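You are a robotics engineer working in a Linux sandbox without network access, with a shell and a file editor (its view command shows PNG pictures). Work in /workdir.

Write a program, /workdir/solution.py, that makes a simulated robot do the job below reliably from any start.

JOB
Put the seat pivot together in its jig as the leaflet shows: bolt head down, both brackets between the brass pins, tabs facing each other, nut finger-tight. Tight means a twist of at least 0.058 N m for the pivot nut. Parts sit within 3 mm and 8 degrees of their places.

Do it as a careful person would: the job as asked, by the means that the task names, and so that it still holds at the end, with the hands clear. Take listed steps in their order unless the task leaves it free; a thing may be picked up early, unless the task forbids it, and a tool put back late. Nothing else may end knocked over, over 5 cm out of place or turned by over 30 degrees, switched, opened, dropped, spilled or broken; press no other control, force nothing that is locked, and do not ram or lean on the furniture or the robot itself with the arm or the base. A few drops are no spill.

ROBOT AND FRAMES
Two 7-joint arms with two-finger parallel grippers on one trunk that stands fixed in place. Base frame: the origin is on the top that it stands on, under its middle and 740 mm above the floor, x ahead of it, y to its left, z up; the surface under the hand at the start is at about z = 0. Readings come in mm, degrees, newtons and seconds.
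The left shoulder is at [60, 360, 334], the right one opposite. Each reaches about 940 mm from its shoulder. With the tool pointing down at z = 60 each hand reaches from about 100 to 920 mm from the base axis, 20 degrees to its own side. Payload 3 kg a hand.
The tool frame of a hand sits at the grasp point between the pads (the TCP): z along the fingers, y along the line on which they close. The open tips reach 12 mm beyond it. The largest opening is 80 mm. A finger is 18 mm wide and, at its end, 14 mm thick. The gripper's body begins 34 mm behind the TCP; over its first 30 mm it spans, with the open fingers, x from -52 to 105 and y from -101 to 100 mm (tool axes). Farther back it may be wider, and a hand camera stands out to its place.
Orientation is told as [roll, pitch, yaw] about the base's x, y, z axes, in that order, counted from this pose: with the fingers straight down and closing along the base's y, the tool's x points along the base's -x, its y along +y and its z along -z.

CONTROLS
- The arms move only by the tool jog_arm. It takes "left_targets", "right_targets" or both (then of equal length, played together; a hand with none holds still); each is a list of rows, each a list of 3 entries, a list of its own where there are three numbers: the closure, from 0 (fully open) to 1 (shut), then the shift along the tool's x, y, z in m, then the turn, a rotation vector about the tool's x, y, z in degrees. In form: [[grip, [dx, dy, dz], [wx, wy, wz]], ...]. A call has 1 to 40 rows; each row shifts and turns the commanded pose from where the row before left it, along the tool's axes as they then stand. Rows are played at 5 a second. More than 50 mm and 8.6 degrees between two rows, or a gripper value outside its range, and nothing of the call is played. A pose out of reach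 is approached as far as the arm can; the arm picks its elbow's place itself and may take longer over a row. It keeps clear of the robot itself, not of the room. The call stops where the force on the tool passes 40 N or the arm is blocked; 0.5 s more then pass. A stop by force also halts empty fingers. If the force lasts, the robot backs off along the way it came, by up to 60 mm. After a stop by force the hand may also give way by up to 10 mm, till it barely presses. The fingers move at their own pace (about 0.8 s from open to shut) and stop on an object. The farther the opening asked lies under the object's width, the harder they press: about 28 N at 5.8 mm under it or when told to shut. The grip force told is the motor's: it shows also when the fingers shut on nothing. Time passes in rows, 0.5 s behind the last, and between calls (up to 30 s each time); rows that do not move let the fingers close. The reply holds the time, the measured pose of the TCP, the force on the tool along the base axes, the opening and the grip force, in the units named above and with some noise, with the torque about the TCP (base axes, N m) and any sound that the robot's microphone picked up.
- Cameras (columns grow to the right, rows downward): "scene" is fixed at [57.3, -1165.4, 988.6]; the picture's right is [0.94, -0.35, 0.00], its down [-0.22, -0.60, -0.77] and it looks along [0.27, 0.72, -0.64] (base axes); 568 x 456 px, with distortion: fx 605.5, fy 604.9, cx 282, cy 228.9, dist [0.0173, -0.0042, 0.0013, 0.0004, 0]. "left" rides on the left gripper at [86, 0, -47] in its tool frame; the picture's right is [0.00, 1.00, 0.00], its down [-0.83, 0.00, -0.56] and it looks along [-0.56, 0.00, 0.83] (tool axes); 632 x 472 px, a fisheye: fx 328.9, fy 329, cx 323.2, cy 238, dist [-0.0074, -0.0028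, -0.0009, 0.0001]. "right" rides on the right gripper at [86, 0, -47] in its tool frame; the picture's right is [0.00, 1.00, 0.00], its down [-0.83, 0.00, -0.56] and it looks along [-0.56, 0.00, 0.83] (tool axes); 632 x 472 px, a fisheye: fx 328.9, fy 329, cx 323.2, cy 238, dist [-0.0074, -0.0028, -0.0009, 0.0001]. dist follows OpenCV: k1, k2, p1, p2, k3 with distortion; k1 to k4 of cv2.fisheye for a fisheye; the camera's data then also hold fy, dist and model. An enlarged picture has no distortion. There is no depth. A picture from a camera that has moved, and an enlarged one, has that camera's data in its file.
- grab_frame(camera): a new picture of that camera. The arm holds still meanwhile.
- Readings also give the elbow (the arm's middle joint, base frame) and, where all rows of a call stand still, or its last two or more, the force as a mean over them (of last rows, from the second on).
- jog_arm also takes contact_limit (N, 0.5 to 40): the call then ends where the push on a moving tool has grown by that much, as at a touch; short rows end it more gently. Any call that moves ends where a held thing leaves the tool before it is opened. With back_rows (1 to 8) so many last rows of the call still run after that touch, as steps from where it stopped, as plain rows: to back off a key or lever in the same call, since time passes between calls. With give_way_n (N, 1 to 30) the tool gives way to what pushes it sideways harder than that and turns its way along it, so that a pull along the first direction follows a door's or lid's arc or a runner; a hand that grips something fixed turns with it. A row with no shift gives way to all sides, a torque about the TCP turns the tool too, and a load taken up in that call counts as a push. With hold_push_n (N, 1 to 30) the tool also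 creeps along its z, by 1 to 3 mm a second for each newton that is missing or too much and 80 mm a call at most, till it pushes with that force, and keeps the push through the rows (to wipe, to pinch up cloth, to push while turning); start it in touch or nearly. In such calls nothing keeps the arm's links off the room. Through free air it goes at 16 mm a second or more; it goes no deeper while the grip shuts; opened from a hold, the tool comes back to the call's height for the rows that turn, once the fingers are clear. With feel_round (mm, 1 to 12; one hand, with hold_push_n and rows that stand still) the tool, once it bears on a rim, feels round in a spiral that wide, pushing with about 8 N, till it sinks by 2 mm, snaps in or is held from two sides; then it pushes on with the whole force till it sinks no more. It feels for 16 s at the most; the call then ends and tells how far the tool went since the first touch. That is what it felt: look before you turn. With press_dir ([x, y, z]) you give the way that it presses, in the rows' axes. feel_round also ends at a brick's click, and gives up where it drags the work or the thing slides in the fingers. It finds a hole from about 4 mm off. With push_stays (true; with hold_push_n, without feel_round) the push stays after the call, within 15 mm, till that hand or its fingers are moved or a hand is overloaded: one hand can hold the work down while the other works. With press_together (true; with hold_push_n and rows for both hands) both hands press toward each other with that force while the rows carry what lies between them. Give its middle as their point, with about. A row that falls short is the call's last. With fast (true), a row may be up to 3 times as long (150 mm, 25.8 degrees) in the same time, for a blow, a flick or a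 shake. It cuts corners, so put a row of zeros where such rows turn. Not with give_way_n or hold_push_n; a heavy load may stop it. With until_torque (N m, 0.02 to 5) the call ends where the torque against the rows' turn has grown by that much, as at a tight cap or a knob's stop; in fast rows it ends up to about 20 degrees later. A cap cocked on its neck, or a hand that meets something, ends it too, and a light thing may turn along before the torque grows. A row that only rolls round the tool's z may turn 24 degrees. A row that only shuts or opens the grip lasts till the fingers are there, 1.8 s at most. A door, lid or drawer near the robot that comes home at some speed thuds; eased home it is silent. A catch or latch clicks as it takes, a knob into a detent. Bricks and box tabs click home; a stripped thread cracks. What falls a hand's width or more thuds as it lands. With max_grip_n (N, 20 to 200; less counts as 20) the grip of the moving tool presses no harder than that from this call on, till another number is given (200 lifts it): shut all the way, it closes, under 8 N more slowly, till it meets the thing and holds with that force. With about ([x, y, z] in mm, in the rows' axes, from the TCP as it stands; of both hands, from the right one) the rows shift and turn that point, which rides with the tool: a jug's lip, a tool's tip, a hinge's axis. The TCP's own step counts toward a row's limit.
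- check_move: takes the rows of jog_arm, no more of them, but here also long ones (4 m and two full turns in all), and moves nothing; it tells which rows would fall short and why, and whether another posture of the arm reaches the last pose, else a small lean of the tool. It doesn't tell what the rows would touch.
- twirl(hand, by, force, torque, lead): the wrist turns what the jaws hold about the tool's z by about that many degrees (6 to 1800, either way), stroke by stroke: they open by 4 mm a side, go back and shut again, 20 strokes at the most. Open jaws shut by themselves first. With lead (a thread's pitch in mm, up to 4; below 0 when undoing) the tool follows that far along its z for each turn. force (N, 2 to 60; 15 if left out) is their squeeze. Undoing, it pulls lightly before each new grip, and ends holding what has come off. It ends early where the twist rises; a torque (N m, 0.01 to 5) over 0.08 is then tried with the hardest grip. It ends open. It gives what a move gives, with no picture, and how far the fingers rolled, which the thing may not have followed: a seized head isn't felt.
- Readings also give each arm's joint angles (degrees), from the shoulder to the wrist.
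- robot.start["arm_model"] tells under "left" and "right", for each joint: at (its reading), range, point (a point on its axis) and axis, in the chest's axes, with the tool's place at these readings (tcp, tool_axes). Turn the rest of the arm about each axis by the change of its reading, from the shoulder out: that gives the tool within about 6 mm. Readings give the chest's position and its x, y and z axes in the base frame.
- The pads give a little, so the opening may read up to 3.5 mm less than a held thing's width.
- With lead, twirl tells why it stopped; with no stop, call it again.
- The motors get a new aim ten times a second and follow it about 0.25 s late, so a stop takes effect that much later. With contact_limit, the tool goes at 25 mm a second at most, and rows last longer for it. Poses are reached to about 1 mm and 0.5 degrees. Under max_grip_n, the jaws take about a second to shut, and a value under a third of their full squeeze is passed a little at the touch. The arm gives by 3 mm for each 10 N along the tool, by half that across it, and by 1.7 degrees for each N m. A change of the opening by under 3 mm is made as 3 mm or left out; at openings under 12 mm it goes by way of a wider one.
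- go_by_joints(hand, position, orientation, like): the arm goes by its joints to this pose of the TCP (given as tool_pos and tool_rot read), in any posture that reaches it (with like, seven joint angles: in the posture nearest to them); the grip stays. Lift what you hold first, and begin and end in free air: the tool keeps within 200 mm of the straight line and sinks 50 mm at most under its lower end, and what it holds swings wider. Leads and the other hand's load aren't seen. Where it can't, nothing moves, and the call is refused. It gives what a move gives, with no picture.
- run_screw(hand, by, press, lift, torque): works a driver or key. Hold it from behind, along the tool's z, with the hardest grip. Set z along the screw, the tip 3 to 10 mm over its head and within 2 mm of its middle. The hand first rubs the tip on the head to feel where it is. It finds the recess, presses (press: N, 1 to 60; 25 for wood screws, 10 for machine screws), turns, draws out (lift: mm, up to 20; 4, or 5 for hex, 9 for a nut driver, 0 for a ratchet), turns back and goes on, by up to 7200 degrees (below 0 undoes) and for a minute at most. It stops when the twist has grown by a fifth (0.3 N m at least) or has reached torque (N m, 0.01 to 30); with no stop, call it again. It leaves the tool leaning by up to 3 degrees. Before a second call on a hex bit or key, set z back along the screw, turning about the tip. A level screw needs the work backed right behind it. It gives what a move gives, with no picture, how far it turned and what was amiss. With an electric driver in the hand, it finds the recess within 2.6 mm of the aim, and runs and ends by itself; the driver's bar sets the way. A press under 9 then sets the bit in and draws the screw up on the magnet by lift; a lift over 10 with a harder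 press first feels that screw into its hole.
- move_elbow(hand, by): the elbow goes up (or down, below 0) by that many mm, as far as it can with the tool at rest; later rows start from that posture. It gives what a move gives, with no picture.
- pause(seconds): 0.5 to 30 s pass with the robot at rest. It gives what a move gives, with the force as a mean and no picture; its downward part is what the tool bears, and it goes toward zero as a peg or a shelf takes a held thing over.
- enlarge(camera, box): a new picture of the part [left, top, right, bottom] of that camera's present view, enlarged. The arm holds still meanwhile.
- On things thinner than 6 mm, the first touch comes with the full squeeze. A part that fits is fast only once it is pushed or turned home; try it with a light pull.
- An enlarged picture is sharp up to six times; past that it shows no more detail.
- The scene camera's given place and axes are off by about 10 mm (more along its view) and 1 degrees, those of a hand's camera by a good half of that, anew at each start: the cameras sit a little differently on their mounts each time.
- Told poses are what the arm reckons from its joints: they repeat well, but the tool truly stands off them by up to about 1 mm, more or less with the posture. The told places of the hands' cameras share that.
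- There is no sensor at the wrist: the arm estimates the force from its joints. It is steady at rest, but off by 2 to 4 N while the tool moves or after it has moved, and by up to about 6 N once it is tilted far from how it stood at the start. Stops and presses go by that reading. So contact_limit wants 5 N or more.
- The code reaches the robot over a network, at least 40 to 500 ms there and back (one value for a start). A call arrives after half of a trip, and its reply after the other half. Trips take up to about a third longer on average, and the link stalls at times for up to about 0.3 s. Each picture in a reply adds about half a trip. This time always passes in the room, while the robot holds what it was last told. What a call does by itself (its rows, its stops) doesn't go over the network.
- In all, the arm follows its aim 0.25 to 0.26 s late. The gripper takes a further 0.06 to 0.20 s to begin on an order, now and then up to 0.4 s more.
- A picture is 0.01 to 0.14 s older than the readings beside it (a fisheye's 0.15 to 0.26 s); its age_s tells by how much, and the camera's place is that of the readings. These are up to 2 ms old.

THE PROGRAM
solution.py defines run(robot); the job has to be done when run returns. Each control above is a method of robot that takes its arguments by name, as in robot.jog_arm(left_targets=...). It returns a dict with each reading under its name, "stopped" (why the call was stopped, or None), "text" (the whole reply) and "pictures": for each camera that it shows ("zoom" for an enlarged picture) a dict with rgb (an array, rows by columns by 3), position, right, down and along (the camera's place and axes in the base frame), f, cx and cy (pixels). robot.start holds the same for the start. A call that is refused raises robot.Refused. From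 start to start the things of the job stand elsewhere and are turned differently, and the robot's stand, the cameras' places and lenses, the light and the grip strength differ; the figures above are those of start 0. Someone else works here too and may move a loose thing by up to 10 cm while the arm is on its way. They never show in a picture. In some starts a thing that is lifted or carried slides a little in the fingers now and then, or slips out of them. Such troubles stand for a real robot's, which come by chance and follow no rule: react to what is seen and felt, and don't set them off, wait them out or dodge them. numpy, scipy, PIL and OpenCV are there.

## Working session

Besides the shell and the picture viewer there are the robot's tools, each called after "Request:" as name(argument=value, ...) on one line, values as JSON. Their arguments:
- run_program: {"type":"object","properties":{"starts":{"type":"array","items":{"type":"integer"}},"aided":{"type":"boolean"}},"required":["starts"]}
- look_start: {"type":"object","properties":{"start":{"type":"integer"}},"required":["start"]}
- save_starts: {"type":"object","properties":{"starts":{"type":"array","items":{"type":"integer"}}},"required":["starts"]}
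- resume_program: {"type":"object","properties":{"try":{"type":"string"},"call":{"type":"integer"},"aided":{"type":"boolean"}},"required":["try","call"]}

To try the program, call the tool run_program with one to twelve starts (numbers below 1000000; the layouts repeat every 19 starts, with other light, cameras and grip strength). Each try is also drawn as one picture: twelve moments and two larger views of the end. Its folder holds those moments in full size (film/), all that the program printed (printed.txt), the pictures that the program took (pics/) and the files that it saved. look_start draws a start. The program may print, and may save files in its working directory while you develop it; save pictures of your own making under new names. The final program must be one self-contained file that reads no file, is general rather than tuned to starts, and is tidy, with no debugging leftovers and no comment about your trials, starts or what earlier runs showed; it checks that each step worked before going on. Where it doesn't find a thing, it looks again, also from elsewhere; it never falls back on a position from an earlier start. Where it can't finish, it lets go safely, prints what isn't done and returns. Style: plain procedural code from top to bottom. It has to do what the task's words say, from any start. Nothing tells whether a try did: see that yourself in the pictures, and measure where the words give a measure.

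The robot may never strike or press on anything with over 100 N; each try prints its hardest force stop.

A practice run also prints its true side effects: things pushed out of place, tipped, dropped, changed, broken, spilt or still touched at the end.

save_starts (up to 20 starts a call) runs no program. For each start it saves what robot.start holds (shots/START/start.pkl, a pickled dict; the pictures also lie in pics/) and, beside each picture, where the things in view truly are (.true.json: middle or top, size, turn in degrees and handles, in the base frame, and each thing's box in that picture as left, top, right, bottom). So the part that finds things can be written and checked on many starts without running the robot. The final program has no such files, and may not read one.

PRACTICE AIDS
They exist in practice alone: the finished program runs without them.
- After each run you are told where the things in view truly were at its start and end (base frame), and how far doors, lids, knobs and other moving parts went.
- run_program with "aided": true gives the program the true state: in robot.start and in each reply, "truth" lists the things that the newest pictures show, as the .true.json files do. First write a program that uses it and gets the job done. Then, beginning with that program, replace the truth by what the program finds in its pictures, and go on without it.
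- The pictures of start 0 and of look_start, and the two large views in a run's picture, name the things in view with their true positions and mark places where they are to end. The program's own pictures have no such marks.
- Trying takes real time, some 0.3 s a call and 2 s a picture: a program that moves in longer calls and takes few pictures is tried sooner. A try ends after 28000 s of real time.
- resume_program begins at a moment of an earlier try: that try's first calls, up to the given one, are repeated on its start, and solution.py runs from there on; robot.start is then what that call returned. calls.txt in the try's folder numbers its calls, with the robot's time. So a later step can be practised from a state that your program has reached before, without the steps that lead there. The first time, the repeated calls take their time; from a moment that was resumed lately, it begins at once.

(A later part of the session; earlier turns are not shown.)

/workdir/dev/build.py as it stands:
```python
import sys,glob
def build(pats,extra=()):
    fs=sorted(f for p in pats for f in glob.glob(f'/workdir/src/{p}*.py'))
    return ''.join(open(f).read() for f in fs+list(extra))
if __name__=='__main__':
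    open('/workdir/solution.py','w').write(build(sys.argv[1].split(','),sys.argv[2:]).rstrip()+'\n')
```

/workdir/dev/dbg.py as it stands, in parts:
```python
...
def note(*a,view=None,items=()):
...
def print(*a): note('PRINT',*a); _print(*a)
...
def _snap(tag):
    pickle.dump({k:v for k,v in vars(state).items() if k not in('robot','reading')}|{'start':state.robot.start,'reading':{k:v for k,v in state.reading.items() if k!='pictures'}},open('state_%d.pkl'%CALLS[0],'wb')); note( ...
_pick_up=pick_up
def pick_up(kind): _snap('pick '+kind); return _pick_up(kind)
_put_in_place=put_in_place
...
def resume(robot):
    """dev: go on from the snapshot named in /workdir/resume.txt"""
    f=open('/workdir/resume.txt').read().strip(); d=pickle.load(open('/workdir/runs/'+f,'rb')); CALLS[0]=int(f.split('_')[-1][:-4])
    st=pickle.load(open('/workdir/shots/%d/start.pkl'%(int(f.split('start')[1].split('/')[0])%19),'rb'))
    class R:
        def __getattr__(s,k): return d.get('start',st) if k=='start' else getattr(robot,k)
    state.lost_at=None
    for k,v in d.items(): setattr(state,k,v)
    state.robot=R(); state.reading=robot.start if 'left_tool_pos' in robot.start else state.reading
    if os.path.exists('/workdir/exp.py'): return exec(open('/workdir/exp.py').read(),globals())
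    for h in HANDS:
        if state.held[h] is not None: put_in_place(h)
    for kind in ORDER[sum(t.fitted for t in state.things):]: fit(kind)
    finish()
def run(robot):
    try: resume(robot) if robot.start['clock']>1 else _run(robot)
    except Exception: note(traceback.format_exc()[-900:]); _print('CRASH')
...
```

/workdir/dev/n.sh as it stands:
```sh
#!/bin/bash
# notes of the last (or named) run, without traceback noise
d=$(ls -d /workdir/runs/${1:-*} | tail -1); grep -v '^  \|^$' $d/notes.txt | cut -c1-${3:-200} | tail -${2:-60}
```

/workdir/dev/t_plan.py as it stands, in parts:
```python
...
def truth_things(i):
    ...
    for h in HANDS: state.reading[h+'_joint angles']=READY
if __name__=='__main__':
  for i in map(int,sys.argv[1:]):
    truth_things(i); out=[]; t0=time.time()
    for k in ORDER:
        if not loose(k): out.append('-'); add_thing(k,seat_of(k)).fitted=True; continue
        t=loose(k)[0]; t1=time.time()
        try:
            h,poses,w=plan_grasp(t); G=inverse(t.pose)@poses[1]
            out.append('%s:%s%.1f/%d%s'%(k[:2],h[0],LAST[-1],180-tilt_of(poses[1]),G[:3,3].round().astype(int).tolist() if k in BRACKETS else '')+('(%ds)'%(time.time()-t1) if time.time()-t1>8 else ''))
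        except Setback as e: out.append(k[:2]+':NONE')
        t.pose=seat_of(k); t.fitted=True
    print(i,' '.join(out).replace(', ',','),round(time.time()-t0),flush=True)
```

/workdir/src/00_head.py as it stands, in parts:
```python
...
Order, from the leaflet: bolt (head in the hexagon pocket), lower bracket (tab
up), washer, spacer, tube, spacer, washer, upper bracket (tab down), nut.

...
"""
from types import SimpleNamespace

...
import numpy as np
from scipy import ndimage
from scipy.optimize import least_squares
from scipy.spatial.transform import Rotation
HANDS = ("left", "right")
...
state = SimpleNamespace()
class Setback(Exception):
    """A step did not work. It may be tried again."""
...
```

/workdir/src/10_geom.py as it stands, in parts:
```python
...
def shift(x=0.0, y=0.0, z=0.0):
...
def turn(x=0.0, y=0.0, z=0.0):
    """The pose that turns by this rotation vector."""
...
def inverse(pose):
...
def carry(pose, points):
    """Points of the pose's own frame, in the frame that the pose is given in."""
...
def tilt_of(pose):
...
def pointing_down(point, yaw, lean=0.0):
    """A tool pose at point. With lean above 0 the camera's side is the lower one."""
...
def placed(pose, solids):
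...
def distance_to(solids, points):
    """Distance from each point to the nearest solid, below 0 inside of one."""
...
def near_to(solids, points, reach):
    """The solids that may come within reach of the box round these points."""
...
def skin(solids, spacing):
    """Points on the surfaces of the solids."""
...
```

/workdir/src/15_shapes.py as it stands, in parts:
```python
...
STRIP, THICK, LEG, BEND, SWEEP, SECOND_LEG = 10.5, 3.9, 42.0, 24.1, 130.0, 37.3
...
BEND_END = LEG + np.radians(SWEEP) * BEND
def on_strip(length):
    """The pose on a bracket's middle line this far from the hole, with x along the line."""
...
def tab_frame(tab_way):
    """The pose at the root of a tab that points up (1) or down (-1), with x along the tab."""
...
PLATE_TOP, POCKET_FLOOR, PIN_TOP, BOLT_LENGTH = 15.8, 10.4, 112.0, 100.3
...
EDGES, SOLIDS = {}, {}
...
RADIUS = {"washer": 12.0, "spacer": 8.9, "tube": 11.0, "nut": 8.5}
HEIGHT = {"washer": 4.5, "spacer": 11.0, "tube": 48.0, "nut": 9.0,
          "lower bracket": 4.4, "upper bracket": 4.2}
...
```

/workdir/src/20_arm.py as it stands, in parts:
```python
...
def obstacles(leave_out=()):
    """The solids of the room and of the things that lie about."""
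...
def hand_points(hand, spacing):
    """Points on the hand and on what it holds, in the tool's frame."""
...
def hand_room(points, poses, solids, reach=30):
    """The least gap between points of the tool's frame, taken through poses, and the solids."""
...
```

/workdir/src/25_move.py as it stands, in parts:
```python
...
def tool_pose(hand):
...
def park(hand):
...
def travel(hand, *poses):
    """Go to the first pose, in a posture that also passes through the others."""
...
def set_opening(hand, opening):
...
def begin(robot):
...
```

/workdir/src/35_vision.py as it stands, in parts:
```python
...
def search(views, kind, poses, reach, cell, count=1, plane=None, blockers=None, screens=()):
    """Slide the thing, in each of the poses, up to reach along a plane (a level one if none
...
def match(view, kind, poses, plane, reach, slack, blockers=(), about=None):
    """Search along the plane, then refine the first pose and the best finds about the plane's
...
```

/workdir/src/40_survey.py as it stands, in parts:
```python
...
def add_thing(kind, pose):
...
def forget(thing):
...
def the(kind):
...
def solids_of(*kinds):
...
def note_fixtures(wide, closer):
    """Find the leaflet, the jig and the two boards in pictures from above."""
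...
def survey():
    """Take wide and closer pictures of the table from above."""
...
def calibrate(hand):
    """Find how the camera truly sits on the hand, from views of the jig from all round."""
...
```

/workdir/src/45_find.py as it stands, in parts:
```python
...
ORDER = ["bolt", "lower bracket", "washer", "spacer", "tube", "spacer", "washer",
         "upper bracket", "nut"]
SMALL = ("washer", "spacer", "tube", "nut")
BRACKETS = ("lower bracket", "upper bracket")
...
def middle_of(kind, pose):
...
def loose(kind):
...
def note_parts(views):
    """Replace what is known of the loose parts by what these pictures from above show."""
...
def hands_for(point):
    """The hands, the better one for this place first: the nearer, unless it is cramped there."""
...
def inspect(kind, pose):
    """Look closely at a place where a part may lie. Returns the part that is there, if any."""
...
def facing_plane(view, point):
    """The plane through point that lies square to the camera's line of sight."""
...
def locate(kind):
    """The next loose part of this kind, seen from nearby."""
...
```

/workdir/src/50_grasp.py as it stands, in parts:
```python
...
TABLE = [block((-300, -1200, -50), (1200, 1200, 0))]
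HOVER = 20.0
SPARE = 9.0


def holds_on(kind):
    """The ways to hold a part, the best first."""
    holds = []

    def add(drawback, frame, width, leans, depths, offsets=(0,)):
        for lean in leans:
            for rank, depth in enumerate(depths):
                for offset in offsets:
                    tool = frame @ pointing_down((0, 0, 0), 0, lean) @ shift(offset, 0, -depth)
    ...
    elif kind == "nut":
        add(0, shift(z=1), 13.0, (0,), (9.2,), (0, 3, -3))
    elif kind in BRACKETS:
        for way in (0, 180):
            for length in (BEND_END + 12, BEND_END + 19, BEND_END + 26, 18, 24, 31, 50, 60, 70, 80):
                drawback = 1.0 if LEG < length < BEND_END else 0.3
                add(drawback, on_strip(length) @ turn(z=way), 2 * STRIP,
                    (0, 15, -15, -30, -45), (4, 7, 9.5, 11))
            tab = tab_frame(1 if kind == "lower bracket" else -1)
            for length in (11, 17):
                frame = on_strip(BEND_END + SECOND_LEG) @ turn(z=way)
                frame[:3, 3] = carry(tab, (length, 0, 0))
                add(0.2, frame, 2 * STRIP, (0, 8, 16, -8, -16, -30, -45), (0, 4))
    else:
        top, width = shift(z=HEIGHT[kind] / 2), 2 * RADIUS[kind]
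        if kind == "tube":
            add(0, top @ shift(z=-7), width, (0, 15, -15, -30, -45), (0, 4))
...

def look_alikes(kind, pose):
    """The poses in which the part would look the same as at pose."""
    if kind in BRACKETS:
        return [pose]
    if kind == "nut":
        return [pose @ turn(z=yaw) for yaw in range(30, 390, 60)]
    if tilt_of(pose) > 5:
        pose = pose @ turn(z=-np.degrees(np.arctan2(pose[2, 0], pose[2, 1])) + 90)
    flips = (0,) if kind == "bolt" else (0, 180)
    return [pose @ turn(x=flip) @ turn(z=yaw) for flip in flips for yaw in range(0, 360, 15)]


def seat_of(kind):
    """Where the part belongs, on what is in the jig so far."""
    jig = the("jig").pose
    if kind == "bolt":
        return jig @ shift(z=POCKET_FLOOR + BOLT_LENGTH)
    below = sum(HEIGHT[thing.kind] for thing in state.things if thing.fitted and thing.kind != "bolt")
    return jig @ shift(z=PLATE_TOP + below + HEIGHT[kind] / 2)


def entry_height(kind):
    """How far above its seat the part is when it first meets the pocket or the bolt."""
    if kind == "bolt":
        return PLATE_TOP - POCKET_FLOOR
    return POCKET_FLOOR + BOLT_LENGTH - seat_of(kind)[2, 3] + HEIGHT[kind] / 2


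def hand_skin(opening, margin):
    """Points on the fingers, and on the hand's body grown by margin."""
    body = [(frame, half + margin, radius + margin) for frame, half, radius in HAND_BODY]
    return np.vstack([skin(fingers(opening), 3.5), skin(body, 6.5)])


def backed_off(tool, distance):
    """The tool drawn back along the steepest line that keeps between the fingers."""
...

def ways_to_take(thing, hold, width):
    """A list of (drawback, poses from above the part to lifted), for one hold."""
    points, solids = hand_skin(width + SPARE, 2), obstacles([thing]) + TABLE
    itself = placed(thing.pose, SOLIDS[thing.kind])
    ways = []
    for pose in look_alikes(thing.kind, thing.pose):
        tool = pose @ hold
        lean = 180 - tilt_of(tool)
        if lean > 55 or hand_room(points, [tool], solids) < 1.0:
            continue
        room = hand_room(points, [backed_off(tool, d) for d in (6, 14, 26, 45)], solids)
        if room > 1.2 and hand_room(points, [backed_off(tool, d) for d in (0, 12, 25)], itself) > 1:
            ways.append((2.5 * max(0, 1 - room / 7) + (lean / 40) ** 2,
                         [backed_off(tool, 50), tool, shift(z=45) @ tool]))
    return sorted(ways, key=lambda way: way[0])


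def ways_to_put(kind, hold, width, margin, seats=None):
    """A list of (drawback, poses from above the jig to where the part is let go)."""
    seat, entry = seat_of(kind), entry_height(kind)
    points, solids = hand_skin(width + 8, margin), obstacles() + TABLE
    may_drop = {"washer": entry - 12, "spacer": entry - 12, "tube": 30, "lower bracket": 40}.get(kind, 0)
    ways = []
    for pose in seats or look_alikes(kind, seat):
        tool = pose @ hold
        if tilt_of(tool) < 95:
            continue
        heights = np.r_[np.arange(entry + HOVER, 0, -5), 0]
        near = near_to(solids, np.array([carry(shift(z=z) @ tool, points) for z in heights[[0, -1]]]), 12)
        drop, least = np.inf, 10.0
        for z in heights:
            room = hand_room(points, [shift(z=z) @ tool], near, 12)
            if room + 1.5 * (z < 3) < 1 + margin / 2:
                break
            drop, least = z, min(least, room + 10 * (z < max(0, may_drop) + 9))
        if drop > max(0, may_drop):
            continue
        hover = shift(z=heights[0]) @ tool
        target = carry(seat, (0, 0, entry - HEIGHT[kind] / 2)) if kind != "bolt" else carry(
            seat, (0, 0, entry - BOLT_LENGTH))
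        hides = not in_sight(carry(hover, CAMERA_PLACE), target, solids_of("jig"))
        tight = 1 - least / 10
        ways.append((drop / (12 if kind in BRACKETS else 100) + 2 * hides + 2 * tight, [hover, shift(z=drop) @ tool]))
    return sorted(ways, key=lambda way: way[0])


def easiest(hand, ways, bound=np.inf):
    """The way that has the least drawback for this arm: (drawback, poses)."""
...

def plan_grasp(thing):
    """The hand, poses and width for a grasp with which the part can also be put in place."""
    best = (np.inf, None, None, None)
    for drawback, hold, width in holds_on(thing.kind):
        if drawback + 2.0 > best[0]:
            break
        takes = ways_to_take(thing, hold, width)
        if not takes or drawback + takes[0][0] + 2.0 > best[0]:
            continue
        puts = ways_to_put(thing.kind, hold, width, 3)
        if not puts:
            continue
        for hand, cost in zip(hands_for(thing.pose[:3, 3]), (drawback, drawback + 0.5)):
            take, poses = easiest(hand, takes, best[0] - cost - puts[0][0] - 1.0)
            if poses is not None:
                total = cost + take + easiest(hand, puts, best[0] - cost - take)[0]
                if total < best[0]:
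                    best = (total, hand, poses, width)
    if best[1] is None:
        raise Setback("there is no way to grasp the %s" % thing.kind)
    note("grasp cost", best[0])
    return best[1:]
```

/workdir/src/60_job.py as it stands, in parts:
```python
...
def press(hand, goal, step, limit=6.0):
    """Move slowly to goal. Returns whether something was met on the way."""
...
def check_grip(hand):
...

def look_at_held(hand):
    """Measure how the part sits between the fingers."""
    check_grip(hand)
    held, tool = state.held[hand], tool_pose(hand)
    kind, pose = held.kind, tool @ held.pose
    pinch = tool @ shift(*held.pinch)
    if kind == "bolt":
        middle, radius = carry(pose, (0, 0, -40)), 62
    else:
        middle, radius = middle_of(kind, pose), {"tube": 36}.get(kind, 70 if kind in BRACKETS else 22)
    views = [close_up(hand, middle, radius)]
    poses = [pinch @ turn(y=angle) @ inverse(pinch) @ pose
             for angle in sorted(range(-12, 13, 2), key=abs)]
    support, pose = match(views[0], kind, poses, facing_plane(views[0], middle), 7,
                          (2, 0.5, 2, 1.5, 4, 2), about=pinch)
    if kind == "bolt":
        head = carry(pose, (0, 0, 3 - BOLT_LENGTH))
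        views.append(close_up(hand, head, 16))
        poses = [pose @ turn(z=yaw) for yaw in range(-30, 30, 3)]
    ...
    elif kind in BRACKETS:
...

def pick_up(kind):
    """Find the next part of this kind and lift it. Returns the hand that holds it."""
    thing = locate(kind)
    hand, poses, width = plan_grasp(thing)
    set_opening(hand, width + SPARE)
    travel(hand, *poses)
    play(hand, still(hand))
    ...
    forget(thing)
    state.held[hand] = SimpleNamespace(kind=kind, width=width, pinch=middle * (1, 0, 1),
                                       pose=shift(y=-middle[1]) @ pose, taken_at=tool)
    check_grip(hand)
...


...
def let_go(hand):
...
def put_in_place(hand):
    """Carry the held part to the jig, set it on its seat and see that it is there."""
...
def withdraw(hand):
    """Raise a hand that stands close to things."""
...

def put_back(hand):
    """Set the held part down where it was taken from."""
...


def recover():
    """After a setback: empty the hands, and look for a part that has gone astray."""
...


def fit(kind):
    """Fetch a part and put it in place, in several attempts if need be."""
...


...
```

```bash
cd /workdir && python3 - <<'EOF'
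p='src/50_grasp.py'; s=open(p).read()
a=s.index('def holds_on'); b=s.index('def look_alikes')
s=s[:a]+'''def holds_about(drawback, frame, width, leans, depths, offsets=(0,)):
    """Holds from above the frame: the tool leans, and stands back and aside by so much."""
    return [(drawback + abs(lean) / 25 + 0.5 * rank + abs(offset) / 5,
             frame @ pointing_down((0, 0, 0), 0, lean) @ shift(offset, 0, -depth), width)
            for lean in leans for rank, depth in enumerate(depths) for offset in offsets]


def bracket_holds(kind):
    """Holds across the edges of a bracket's strip and of its tab."""
    holds = []
    for way in (turn(), turn(z=180)):
        for length in np.r_[0:BEND_END + SECOND_LEG:6]:
            curved = np.clip(min(length - LEG + 9, BEND_END + 9 - length), 0, 9)
            bulge = curved ** 2 / 24
            drawback = 0.3 + 0.2 * bulge + 1.0 * (0 < curved < 9) + 1.5 * (length < 15)
            for roll in (0, 10, -10, 20, -20):
                sink = STRIP * np.sin(np.radians(abs(roll)))
                holds += holds_about(drawback + abs(roll) / 8,
                                     on_strip(length) @ shift(y=bulge / 2) @ turn(x=roll) @ way,
                                     2 * STRIP + bulge, (0, 15, -15, -30, -45),
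                                     np.array([4, 7, 9.5, 11]) - sink)
        for length in (11, 17):
            frame = on_strip(BEND_END + SECOND_LEG) @ way
            frame[:3, 3] = carry(tab_frame(1 if kind == "lower bracket" else -1), (length, 0, 0))
            holds += holds_about(0.2, frame, 2 * STRIP, (0, 8, 16, -8, -16, -30, -45), (0, 4))
    return holds


@cache
def holds_on(kind):
    """The ways to hold a part, the best first."""
    if kind == "bolt":
        holds = holds_about(0, shift(z=-16), 8.0, (0, -20, -45), (0,))
        holds += holds_about(0, shift(z=-16), 8.0, (-70, -82), (0, 6, 9, 10.5))
    elif kind == "nut":
        holds = holds_about(0, shift(z=1), 13.0, (0,), (9.2,), (0, 3, -3))
    elif kind in BRACKETS:
        holds = bracket_holds(kind)
    elif kind == "tube":
        holds = holds_about(0, shift(z=17), 22.0, (0, 15, -15, -30, -45), (0, 4))
        holds += holds_about(0, shift(z=10), 22.0, (-70, -80, -88), (3, 6, 8.5), (0, 7, -7))
    else:
        depths = (4, 7, 9.5, 11.2) if kind == "washer" else (7.9, 9.5, 11.5, 13.5)
        width = 2 * RADIUS[kind]
        holds = holds_about(0, np.eye(4), width, (0, 15, -15, -30, -45), depths, (0, 4, -4))
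        holds += holds_about(0, np.eye(4), width, (-70, -80), (5, 7, 9), (0, 4, -4, 7, -7))
    return sorted(holds, key=lambda hold: hold[0])


'''+s[b:]
s=s.replace("def hand_skin(","@cache\ndef hand_skin(")
a=s.index('def ways_to_take'); b=s.index('def ways_to_put')
s=s[:a]+'''def ways_to_take(thing, hold, width, solids):
    """A list of (drawback, poses from above the part to lifted), for one hold."""
    points = hand_skin(width + SPARE, 2)
    itself = placed(thing.pose, SOLIDS[thing.kind])
    ways = []
    for pose in look_alikes(thing.kind, thing.pose):
        tool = pose @ hold
        lean = 180 - tilt_of(tool)
        if lean > 55 or any(hand_room(points[::n], [tool], solids, 2) < 1 for n in (12, 1)):
            continue
        room = hand_room(points, [backed_off(tool, d) for d in (6, 14, 26, 45)], solids, 8)
        if room > 1.2 and hand_room(points, [backed_off(tool, d) for d in (0, 12, 25)], itself) > 1:
            ways.append((2.5 * max(0, 1 - room / 7) + (lean / 40) ** 2,
                         [backed_off(tool, 50), tool, shift(z=45) @ tool]))
    return sorted(ways, key=lambda way: way[0])


def surroundings(thing):
    return near_to(obstacles([thing]) + TABLE, thing.pose[:3, 3], 280)


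'''+s[b:]
s=s.replace('''    best = (np.inf, None, None, None)
''','''    best, solids = (np.inf, None, None, None), surroundings(thing)
''').replace("ways_to_take(thing, hold, width)\n","ways_to_take(thing, hold, width, solids)\n")
s=s.replace("SPARE = 9.0","SPARE = 8.0")
open(p,'w').write(s)
p='src/00_head.py'; s=open(p).read()
s=s.replace("from types import","from functools import cache\nfrom types import").replace("from scipy import ndimage\n","")
open(p,'w').write(s)
EOF
cd dev; cat > t.py <<'EOF'
from t_plan import *
for i,k,n in ((2,'tube',0),(2,'upper bracket',0),(6,'tube',0),(6,'upper bracket',0),(11,'spacer',1),(18,'spacer',0)):
    truth_things(i); t=loose(k)[n]; H=holds_on(k)
    for stage in ([],['bolt'],['lower bracket']) if k!='upper bracket' else (['bolt','lower bracket'],):
        for kk in stage:
            x=loose(kk)[0]; x.pose=seat_of(kk); x.fitted=True
        t0=time.time(); S=surroundings(t); tk=[(round(d+w_[0][0],1),h[:3,3].round().astype(int).tolist(),round(tilt_of(h)),round(180-tilt_of(w_[0][1][1]))) for d,h,w in H for w_ in [ways_to_take(t,h,w,S)] if w_]
        print(i,k,stage,len(H),len(tk),str(sorted(tk)[:3]).replace('np.float64','').replace(', ',','),round(time.time()-t0))
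EOF
python3 t.py
```

```text
2 tube [] 37 16 [((3.5),[3,0,10],92,2),((3.8),[6,0,11],100,10),((4.0),[6,0,10],92,2)] 0
2 tube ['bolt'] 37 16 [((3.5),[3,0,10],92,2),((3.8),[6,0,11],100,10),((4.0),[6,0,10],92,2)] 0
2 tube ['lower bracket'] 37 5 [((5.3),[6,0,10],92,2),((5.4),[6,0,3],92,2),((5.8),[8,0,10],92,2)] 0
2 upper bracket ['bolt', 'lower bracket'] 4656 0 [] 2
6 tube [] 37 16 [((4.6),[3,0,10],92,2),((4.9),[6,0,11],100,10),((5.1),[6,0,10],92,2)] 0
6 tube ['bolt'] 37 0 [] 0
6 tube ['lower bracket'] 37 0 [] 0
6 upper bracket ['bolt', 'lower bracket'] 4656 126 [((1.3),[37,67,4],165,11),((1.3),[37,67,4],165,11),((1.6),[38,67,4],180,14)] 5
11 spacer [] 90 4 [((4.3),[7,0,10],165,15),((4.6),[7,0,12],150,30),((4.7),[7,0,12],165,15)] 1
11 spacer ['bolt'] 90 0 [] 1
11 spacer ['lower bracket'] 90 0 [] 2
18 spacer [] 90 15 [((1.5),[0,0,14],180,0),((1.8),[-3,0,11],165,15),((2.2),[-3,0,13],165,15)] 1
18 spacer ['bolt'] 90 2 [((4.2),[3,0,13],165,15),((6.2),[7,0,12],135,45)] 1
18 spacer ['lower bracket'] 90 2 [((4.2),[3,0,13],165,15),((6.2),[7,0,12],135,45)] 2
```

```bash
cd /workdir/dev; cat > t.py <<'EOF'
from t_plan import *
truth_things(2); t=loose('upper bracket')[0]; forget(loose('lower bracket')[0]); R=the('rest').pose
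print(inverse(R)@t.pose, [carry(inverse(R)@t.pose@on_strip(s),(0,0,0)).round().tolist() for s in (0,42,70,97,133)])
out=[]
for d,h,w in holds_on('upper bracket'):
    tool=t.pose@h; P=hand_skin(w+SPARE,2)[::3]
    r=[hand_room(P,[tool],S) for S in (TABLE,placed(R,SOLIDS['rest'][:1]),placed(R,SOLIDS['rest'][1:]),solids_of('leaflet'))]
    out.append((round(min(r),1),h[:3,3].round().tolist(),round(tilt_of(h)),round(180-tilt_of(tool)),np.round(r,1).tolist()))
for o in sorted(out)[::-1][:8]: print(o)
EOF
python3 t.py
```

```text
[[-0.8  0.6 -0.1 82.7]
 [-0.7 -0.7  0.3 75.1]
 [ 0.1  0.3  0.9  5.1]
 [ 0.   0.   0.   1. ]] [[83.0, 75.0, 5.0], [51.0, 48.0, 10.0], [44.0, 23.0, 17.0], [63.0, 9.0, 25.0], [98.0, 5.0, 32.0]]
(np.float64(0.2), [47.0, 54.0, 9.0], 162, 28, [12.5, 4.5, 0.2, 1000.0])
(np.float64(0.0), [47.0, 54.0, 7.0], 162, 28, [11.1, 3.1, 0.0, 1000.0])
(np.float64(-0.3), [45.0, 55.0, 8.0], 149, 32, [10.4, 2.4, -0.3, 1000.0])
(np.float64(-0.4), [47.0, 55.0, 11.0], 165, 18, [18.4, 10.4, -0.4, 1000.0])
(np.float64(-0.4), [47.0, 54.0, 9.0], 162, 28, [12.3, 4.3, -0.4, 1000.0])
(np.float64(-0.6), [48.0, 55.0, 9.0], 165, 18, [17.0, 9.0, -0.6, 1000.0])
(np.float64(-0.6), [48.0, 53.0, 5.0], 162, 28, [8.9, 0.9, -0.6, 1000.0])
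(np.float64(-0.6), [46.0, 53.0, 7.0], 155, 37, [1.3, -0.6, 1.2, 1000.0])
```

```bash
cd /workdir && python3 - <<'EOF'
p='src/50_grasp.py'; s=open(p).read()
a=s.index('def seat_of'); b=s.index('def entry_height')
s=s[:a]+'''def seat_at(step):
    """Where the part of this step of the leaflet belongs."""
    if step == 0:
        return the("jig").pose @ shift(z=POCKET_FLOOR + BOLT_LENGTH)
    below = sum(HEIGHT[kind] for kind in ORDER[1:step])
    return the("jig").pose @ shift(z=PLATE_TOP + below + HEIGHT[ORDER[step]] / 2)


def seat_of(kind):
    """Where the bolt, or else the next part, belongs."""
    return seat_at(ORDER.index(kind, 0 if kind == "bolt" else steps_done()))


def steps_done():
    return sum(thing.fitted for thing in state.things)


'''+s[b:]
s=s.replace("def ways_to_take(thing, hold, width, solids):","def ways_to_take(thing, hold, opening, solids):").replace("hand_skin(width + SPARE, 2)","hand_skin(opening, 2)")
s=s.replace("SPARE = 8.0\n","SPARES = (8.0, 4.5)\n")
a=s.index('def plan_grasp')
s=s[:a]+'''def plan_grasp(thing, for_jig):
    """The best grasp: hand, poses, width and opening. It may have to suit the jig as well."""
    best, solids = SimpleNamespace(cost=np.inf), surroundings(thing)
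    options = [(drawback + 2 * SPARES.index(spare), hold, width, width + spare)
               for drawback, hold, width in holds_on(thing.kind) for spare in SPARES]
    for drawback, hold, width, opening in sorted(options, key=lambda option: option[0]):
        if drawback + 1.5 > best.cost:
            break
        takes = ways_to_take(thing, hold, opening, solids)
        if not takes or drawback + takes[0][0] + 1.5 > best.cost:
            continue
        puts = ways_to_put(thing.kind, hold, width, 3) if for_jig else [(0, None)]
        if not puts:
            continue
        for hand, cost in zip(hands_for(thing.pose[:3, 3]), (drawback, drawback + 0.5)):
            take, poses = easiest(hand, takes, best.cost - cost - puts[0][0] - 0.5)
            cost += take
            if poses is not None and for_jig:
                cost += easiest(hand, puts, best.cost - cost)[0]
            if cost < best.cost:
                best = SimpleNamespace(cost=cost, hand=hand, poses=poses, width=width, opening=opening)
    note("grasp cost", best.cost)
    return best if np.isfinite(best.cost) else None


def hemmed_in_later(thing):
    """Whether the growing stack would make this part much harder to grasp than it is now."""
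    turn_comes = len(ORDER) - 1 - ORDER[::-1].index(thing.kind)
    stack = [solid for step in range(turn_comes)
             for solid in placed(seat_at(step), SOLIDS[ORDER[step]])]

    def least_drawback(solids):
        best = np.inf
        for drawback, hold, width in holds_on(thing.kind):
            if drawback < best:
                takes = ways_to_take(thing, hold, width + SPARES[0], solids)
                best = min([best] + [drawback + take[0] for take in takes])
        return best

    solids = surroundings(thing)
    return least_drawback(solids + stack) > least_drawback(solids) + 1.5


def ways_to_set_down(hand):
    """A list of (drawback, poses) that set the held part, as it lay, on the open table."""
    held = state.held[hand]
    tool = held.taken_from @ inverse(held.pose)
    if abs(tilt_of(tool) - tilt_of(held.taken_at)) > 4:
        tool = held.taken_at
    if held.kind == "bolt" and tilt_of(held.taken_from) < 10:
        return [(0, [shift(z=45) @ tool, tool])]
    middle = middle_of(held.kind, tool @ held.pose)
    lowest = min(carry(tool @ held.pose, skin(SOLIDS[held.kind], 3))[:, 2].min(),
                 carry(tool, hand_skin(held.width + 8, 2))[:, 2].min() - 1)
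    grid = np.array([(x, y, 5.0) for x in range(260, 561, 30) for y in range(-540, 361, 30)])
    wanted = 110 if held.kind in BRACKETS + ("bolt",) else 65
    gaps = np.minimum(distance_to(obstacles(), grid),
                      distance_to(solids_of("jig", "leaflet"), grid) - 45)
    costs = 8 * np.maximum(1 - gaps / wanted, 0) + np.linalg.norm(grid - middle, axis=1) / 300
    ways = []
    for i in np.argsort(costs)[:5]:
        for yaw in range(0, 360, 45):
            down = shift(*grid[i, :2], -lowest) @ turn(z=yaw) @ shift(*-middle[:2]) @ tool
            if hand_room(hand_points(hand, 6), [down, shift(z=45) @ down], obstacles()) > 12:
                ways.append((costs[i], [shift(z=45) @ down, down]))
    return ways


'''
open(p,'w').write(s)

p='src/60_job.py'; s=open(p).read()
s=s.replace('''def pick_up(kind):
    """Find the next part of this kind and lift it. Returns the hand that holds it."""
    thing = locate(kind)
    hand, poses, width = plan_grasp(thing)
    set_opening(hand, width + SPARE)
''','''def pick_up(thing, plan):
    """Grasp the part as planned, lift it and see how it is held."""
    kind, hand, poses, width = thing.kind, plan.hand, plan.poses, plan.width
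    set_opening(hand, plan.opening)
''').replace("taken_at=tool)","taken_at=tool,\n                                       taken_from=thing.pose)").replace('''    look_at_held(hand)
    return hand
''','''    look_at_held(hand)
''')
s=s.replace('''    poses = [pinch @ turn(y=angle) @ inverse(pinch) @ pose
             for angle in sorted(range(-12, 13, 2), key=abs)]
    support, pose = match(views[0], kind, poses, facing_plane(views[0], middle), 7,
                          (2, 0.5, 2, 1.5, 4, 2), about=pinch)
''','''    rolls = (0, 6, -6, 12, -12, 20, -20) if kind in BRACKETS else (0,)
    poses = [pinch @ turn(x=roll) @ turn(y=angle) @ inverse(pinch) @ pose
             for roll in rolls for angle in sorted(range(-12, 13, 2), key=abs)]
    support, pose = match(views[0], kind, poses, facing_plane(views[0], middle), 7,
                          (2, 0.5, 2, 2, 4, 2), about=pinch)
''')
a=s.index('def put_back'); b=s.index('def recover')
s=s[:a]+'''def set_down(hand):
    """Set the held part down in a free place."""
    held = state.held[hand]
    withdraw(hand)
    poses = easiest(hand, ways_to_set_down(hand))[1]
    if poses is None:
        raise Setback("there is no place to set the %s down" % held.kind)
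    travel(hand, *poses)
    if not press(hand, shift(z=6) @ poses[1], 4):
        press(hand, poses[1], 1.2)
    check_grip(hand)
    add_thing(held.kind, tool_pose(hand) @ held.pose)
    let_go(hand)
    withdraw(hand)


def set_aside(thing):
    """Move a part that lies awkwardly to the open table."""
    plan = plan_grasp(thing, for_jig=False)
    if plan is None:
        raise Setback("there is no way to grasp the %s" % thing.kind)
    print("Moving the %s to a better place" % thing.kind)
    pick_up(thing, plan)
    set_down(plan.hand)


def clear_the_jig():
    """Move the small parts away that the growing stack would hem in."""
    for thing in list(state.things):
        if (thing.kind in SMALL and np.linalg.norm((thing.pose - the("jig").pose)[:2, 3]) < 260
                and hemmed_in_later(thing)):
            seen = inspect(thing.kind, thing.pose)
            if seen is not None:
                set_aside(seen)


'''+s[b:]
s=s.replace("put_back(hand)","set_down(hand)")
a=s.index('def fit(kind)')
s=s[:a]+'''def persist(what, action, *arguments):
    """Carry out an action, in several attempts if need be."""
    for attempt in range(7):
        try:
            if attempt:
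                recover()
            return action(*arguments)
        except Setback as setback:
            print("Setback with %s: %s" % (what, setback))
    raise Setback("gave up on %s" % what)


def fit(step):
    """Fetch the part of this step and put it in place."""
    if steps_done() > step:
        return
    thing = locate(ORDER[step])
    plan = plan_grasp(thing, for_jig=True)
    if plan is None:
        set_aside(thing)
        raise Setback("it had to be moved first")
    pick_up(thing, plan)
    put_in_place(plan.hand)


def finish():
    for hand in HANDS:
        park(hand)


def run(robot):
    begin(robot)
    wide, closer = survey()
    note_fixtures(wide, closer)
    for hand in HANDS:
        calibrate(hand)
    jig = the("jig").pose
    note_fixtures(wide, closer)
    the("jig").pose = jig
    note_parts(closer)
    persist("clearing the jig", clear_the_jig)
    for step, kind in enumerate(ORDER):
        persist("the " + kind, fit, step)
    finish()
'''
open(p,'w').write(s)
p='dev/dbg.py'; s=open(p).read()
s=s.replace('''_pick_up=pick_up
def pick_up(kind): _snap('pick '+kind); return _pick_up(kind)''','''_fit=fit
def fit(step): _snap('fit '+ORDER[step]); return _fit(step)
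_clear=clear_the_jig
def clear_the_jig(): _snap('clear'); return _clear()''')
s=s.replace('''        if state.held[h] is not None: put_in_place(h)
    for kind in ORDER[sum(t.fitted for t in state.things):]: fit(kind)''','''        if state.held[h] is not None:
            try: put_in_place(h)
            except Setback as e: print(e); recover()
    if not steps_done(): persist('clearing',clear_the_jig)
    for step in range(steps_done(),9): persist(ORDER[step],fit,step)''')
open(p,'w').write(s)
p='dev/t_plan.py'; s=open(p).read()
s=s[:s.index("if __name__")]+'''if __name__=='__main__':
  for i in map(int,sys.argv[1:]):
    truth_things(i); out=[]; t0=time.time()
    for t in list(state.things):
        if t.kind in SMALL and np.linalg.norm((t.pose-the("jig").pose)[:2,3])<260 and hemmed_in_later(t):
            p=plan_grasp(t,False); out.append('ASIDE %s %s'%(t.kind,p and round(p.cost,1)))
            if p:
                forget(t); state.held[p.hand]=SimpleNamespace(kind=t.kind,width=p.width,pose=inverse(p.poses[1])@t.pose,taken_at=p.poses[1],taken_from=t.pose)
                q=easiest(p.hand,ways_to_set_down(p.hand))[1]; n=add_thing(t.kind,q[1]@state.held[p.hand].pose); state.held[p.hand]=None; out.append(str(n.pose[:3,3].round())); state.things.insert(4,state.things.pop())
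    for k in ORDER:
        if not loose(k): out.append('-'); add_thing(k,seat_of(k)).fitted=True; continue
        t=loose(k)[0]; t1=time.time(); p=plan_grasp(t,True)
        if p:
            G=inverse(t.pose)@p.poses[1]
            out.append('%s:%s%.1f/%d%s'%(k[:2],p.hand[0],p.cost,180-tilt_of(p.poses[1]),G[:3,3].round().astype(int).tolist() if k in BRACKETS else '')+('!' if p.opening-p.width<7 else '')+('(%ds)'%(time.time()-t1) if time.time()-t1>8 else ''))
        else: out.append(k[:2]+':NONE')
        t.pose=seat_of(k); t.fitted=True
    print(i,' '.join(out).replace(', ',','),round(time.time()-t0),flush=True)
'''
open(p,'w').write(s)
EOF
cd dev; (python3 t_plan.py 0 1 2 4 5 6 7 8 9 > /tmp/a.txt 2>&1 &); python3 t_plan.py 10 11 12 13 14 15 16 17 18 > /tmp/b.txt 2>&1; sleep 20; cat /tmp/a.txt /tmp/b.txt | grep 'ASIDE\|NONE\|!\|s)\|rror\|File'
```

```text
1 bo:l1.5/0 lo:l2.9/7[33,72,10] wa:r3.2/0 sp:r4.1/0(22s) tu:l0.9/0 sp:l1.0/0 wa:l2.3/0 up:r5.8/15[45,57,4](27s) nu:l0.7/0 65
2 ASIDE tube 3.9 [ 410. -450.   11.] bo:r1.6/0 lo:l2.1/7[33,72,10] wa:r2.1/0 sp:l1.7/0 tu:r5.5/20 sp:l0.9/0 wa:r1.4/0 up:NONE nu:r1.3/0 9
6 ASIDE tube 4.9 [410.  60.  11.] bo:l1.1/0 lo:r1.7/7[33,72,10] wa:l2.4/0 sp:l6.9/20 tu:l5.8/10 sp:l1.4/0 wa:l1.6/0 up:r4.5/14[38,67,4] nu:r1.0/0 18
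9 bo:r1.5/0 lo:l2.0/8[33,72,10] wa:r2.4/0 sp:r1.9/0 tu:r3.2/0 sp:l0.8/0 wa:r1.3/0 up:r5.7/13[49,53,4](24s) nu:l0.8/0 31
11 ASIDE spacer 6.6 [260.  30.   6.] bo:l0.8/0 lo:r1.7/7[33,72,10] wa:l2.0/0 sp:l1.9/0 tu:r1.0/0 sp:l2.1/0 wa:l1.4/0 up:r1.8/27[33,72,-10] nu:r0.9/0 9
13 bo:l1.7/0 lo:l6.4/0[31,75,15](60s) wa:r2.0/0 sp:l5.1/15 tu:l1.1/0 sp:l0.9/0 wa:r1.6/0 up:r3.7/22[49,53,4] nu:r0.8/0 72
15 bo:l2.4/0 lo:r5.0/1[31,75,15](23s) wa:r3.0/0 sp:l4.5/15(26s) tu:r2.3/0 sp:l1.0/0 wa:r2.4/0 up:r2.5/3[40,64,9] nu:l1.1/0 65
18 ASIDE spacer 2.1 [470.  90.   5.] bo:l1.4/0 lo:l3.9/8[31,75,15](19s) wa:r1.9/0 sp:l1.8/0 tu:r0.9/0 sp:r1.0/0 wa:l1.9/0 up:l6.5/35[18,0,7](14s) nu:r1.0/0 44
```

```bash
cd /workdir/dev; cat > t.py <<'EOF'
from t_plan import *
truth_things(2); t=loose('upper bracket')[0]; forget(loose('lower bracket')[0]); R=the('rest').pose; S=surroundings(t)
out=[]; it=placed(t.pose,SOLIDS[t.kind])
for d,h,w in holds_on('upper bracket'):
    tool=t.pose@h; P=hand_skin(w+4.5,2)
    r=hand_room(P[::3],[tool],S,3)
    if r>0: out.append((round(hand_room(P,[tool],S,3),1),h[:3,3].round().tolist(),round(tilt_of(h)),round(180-tilt_of(tool)),[round(float(hand_room(P,[backed_off(tool,x)],S,8)),1) for x in (6,14,26,45)],[round(float(hand_room(P,[backed_off(tool,x)],it,8)),1) for x in (0,12,25)]))
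for o in sorted(out)[::-1][:7]: print(o)
print(len(out))
EOF
python3 t.py | sed 's/np.float64//'
```

```text
((-2.5), [46.0, 53.0, 7.0], 155, 37, [1.1, 1.0, 1.0, 13.3], [2.2, 3.2, 12.6])
1
```

```bash
cd /workdir && python3 - <<'EOF'
p='src/50_grasp.py'; s=open(p).read()
s=s.replace('''        for length in (11, 17):
            frame = on_strip(BEND_END + SECOND_LEG) @ way
            frame[:3, 3] = carry(tab_frame(1 if kind == "lower bracket" else -1), (length, 0, 0))
            holds += holds_about(0.2, frame, 2 * STRIP, (0, 8, 16, -8, -16, -30, -45), (0, 4))
''','''        for length, drawback in ((11, 0.2), (17, 0.2), (22, 0.9)):
            for roll in (0, 10, -10):
                frame = on_strip(BEND_END + SECOND_LEG) @ turn(x=roll) @ way
                frame[:3, 3] = carry(tab_frame(1 if kind == "lower bracket" else -1), (length, 0, 0))
                holds += holds_about(drawback + abs(roll) / 8, frame, 2 * STRIP,
                                     (0, 8, 16, -8, -16, -30, -45),
                                     (0, 4) if kind == "lower bracket" else (0, 4, 8, 12), (0, 3, -3))
''')
open(p,'w').write(s)
EOF
cd dev; python3 t.py | sed 's/np.float64//'; python3 t_plan.py 2
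```

```text
((7.2), [27.0, 83.0, -9.0], 161, 9, [7.2, 7.2, 7.7, 1000.0], [0.7, 2.7, 11.1])
((7.2), [27.0, 83.0, -9.0], 161, 9, [7.2, 7.2, 7.7, 1000.0], [0.7, 2.7, 11.1])
((4.5), [28.0, 81.0, -8.0], 167, 8, [5.9, 6.8, 7.5, 1000.0], [0.3, 2.2, 10.5])
((4.5), [28.0, 81.0, -8.0], 167, 8, [5.9, 6.8, 7.5, 1000.0], [0.3, 2.2, 10.5])
((4.3), [27.0, 82.0, -6.0], 149, 21, [4.3, 4.3, 8.8, 1000.0], [1.1, 3.9, 13.1])
((4.2), [29.0, 80.0, -8.0], 161, 9, [4.2, 4.3, 5.2, 1000.0], [0.1, 0.6, 9.6])
((4.2), [29.0, 80.0, -8.0], 161, 9, [4.2, 4.3, 5.2, 1000.0], [0.1, 0.6, 9.6])
94
2 ASIDE tube 3.9 [ 410. -450.   11.] bo:r1.6/0 lo:l2.1/7[33,72,10] wa:r2.1/0 sp:l1.7/0 tu:r5.5/20 sp:l0.9/0 wa:r1.4/0 up:r6.3/17[28,78,-3] nu:r1.3/0 10
```

```bash
cd /workdir && python3 - <<'EOF'
p='src/60_job.py'; s=open(p).read()
a=s.index('def finish')
s=s[:a]+'''def finish():
    """Leave the hands empty and clear of the work."""
    for hand in HANDS:
        for action in (set_down, let_go, withdraw, park):
            try:
                if state.held[hand] is not None or action in (withdraw, park):
                    action(hand)
            except Setback as setback:
                print("While clearing the %s hand: %s" % (hand, setback))


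def get_bearings():
    """Survey the table, find how the cameras sit, and note where everything is."""
    wide, closer = survey()
    note_fixtures(wide, closer)
    for hand in HANDS:
        calibrate(hand)
    jig = the("jig").pose
    note_fixtures(wide, closer)
    the("jig").pose = jig
    note_parts(closer)


def run(robot):
    begin(robot)
    try:
        persist("finding the jig", get_bearings)
        persist("clearing the jig", clear_the_jig)
        for step, kind in enumerate(ORDER):
            persist("the " + kind, fit, step)
        print("The seat pivot is assembled and its nut is tight." if state.tight
              else "Not done: the nut is not tight.")
    except Setback as setback:
        print("Not done (%s). Still to be fitted: %s." % (setback, ", ".join(ORDER[steps_done():])))
    finish()
'''
open(p,'w').write(s)
EOF
cat > dev/sum.py <<'EOF'
"""short summary of runs: python3 dev/sum.py first_run_number"""
import sys,glob,re
for d in sorted(glob.glob('/workdir/runs/*')):
    if not int(sys.argv[1])<=int(d.split('/')[-1][:3])<=int((sys.argv+[999])[2]): continue
    try: L=open(d+'/notes.txt').read().split('\n')
    except: continue
    print('==',d.split('/')[-1],L[-2][:60])
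    on=[]; tw=[]
    for l in L:
        m=re.search(r'\[(\d+)\] on bolt (\D+) ([\d.]+) (\S+)',l)
        if m: on.append('%s%s:%.2f/%.1f'%(m[2][:2],m[1],float(m[3]),float(m[4])))
        elif ' pressed ' in l: on.append('P'+re.search(r'\[.*?(\S+)\s*\]',l)[1])
        elif ' twirl ' in l: m=re.search(r'twirl (.*?) (-?[\d.]+) (\d+) \[.*?(\S+)\s*\]',l); tw.append((m[1][-9:],round(float(m[2])),float(m[4])))
        elif 'PRINT' in l and 'is assembled' not in l or 'STOPPED' in l or 'Error' in l: print('  ',l[:150].replace('PRINT ',''))
    print('   ',' '.join(on),tw,'refused',sum(' refused ' in l for l in L))
EOF
python3 dev/build.py 0,1,2,3,4,5,6 dev/dbg.py
```

```text
(no output)
```

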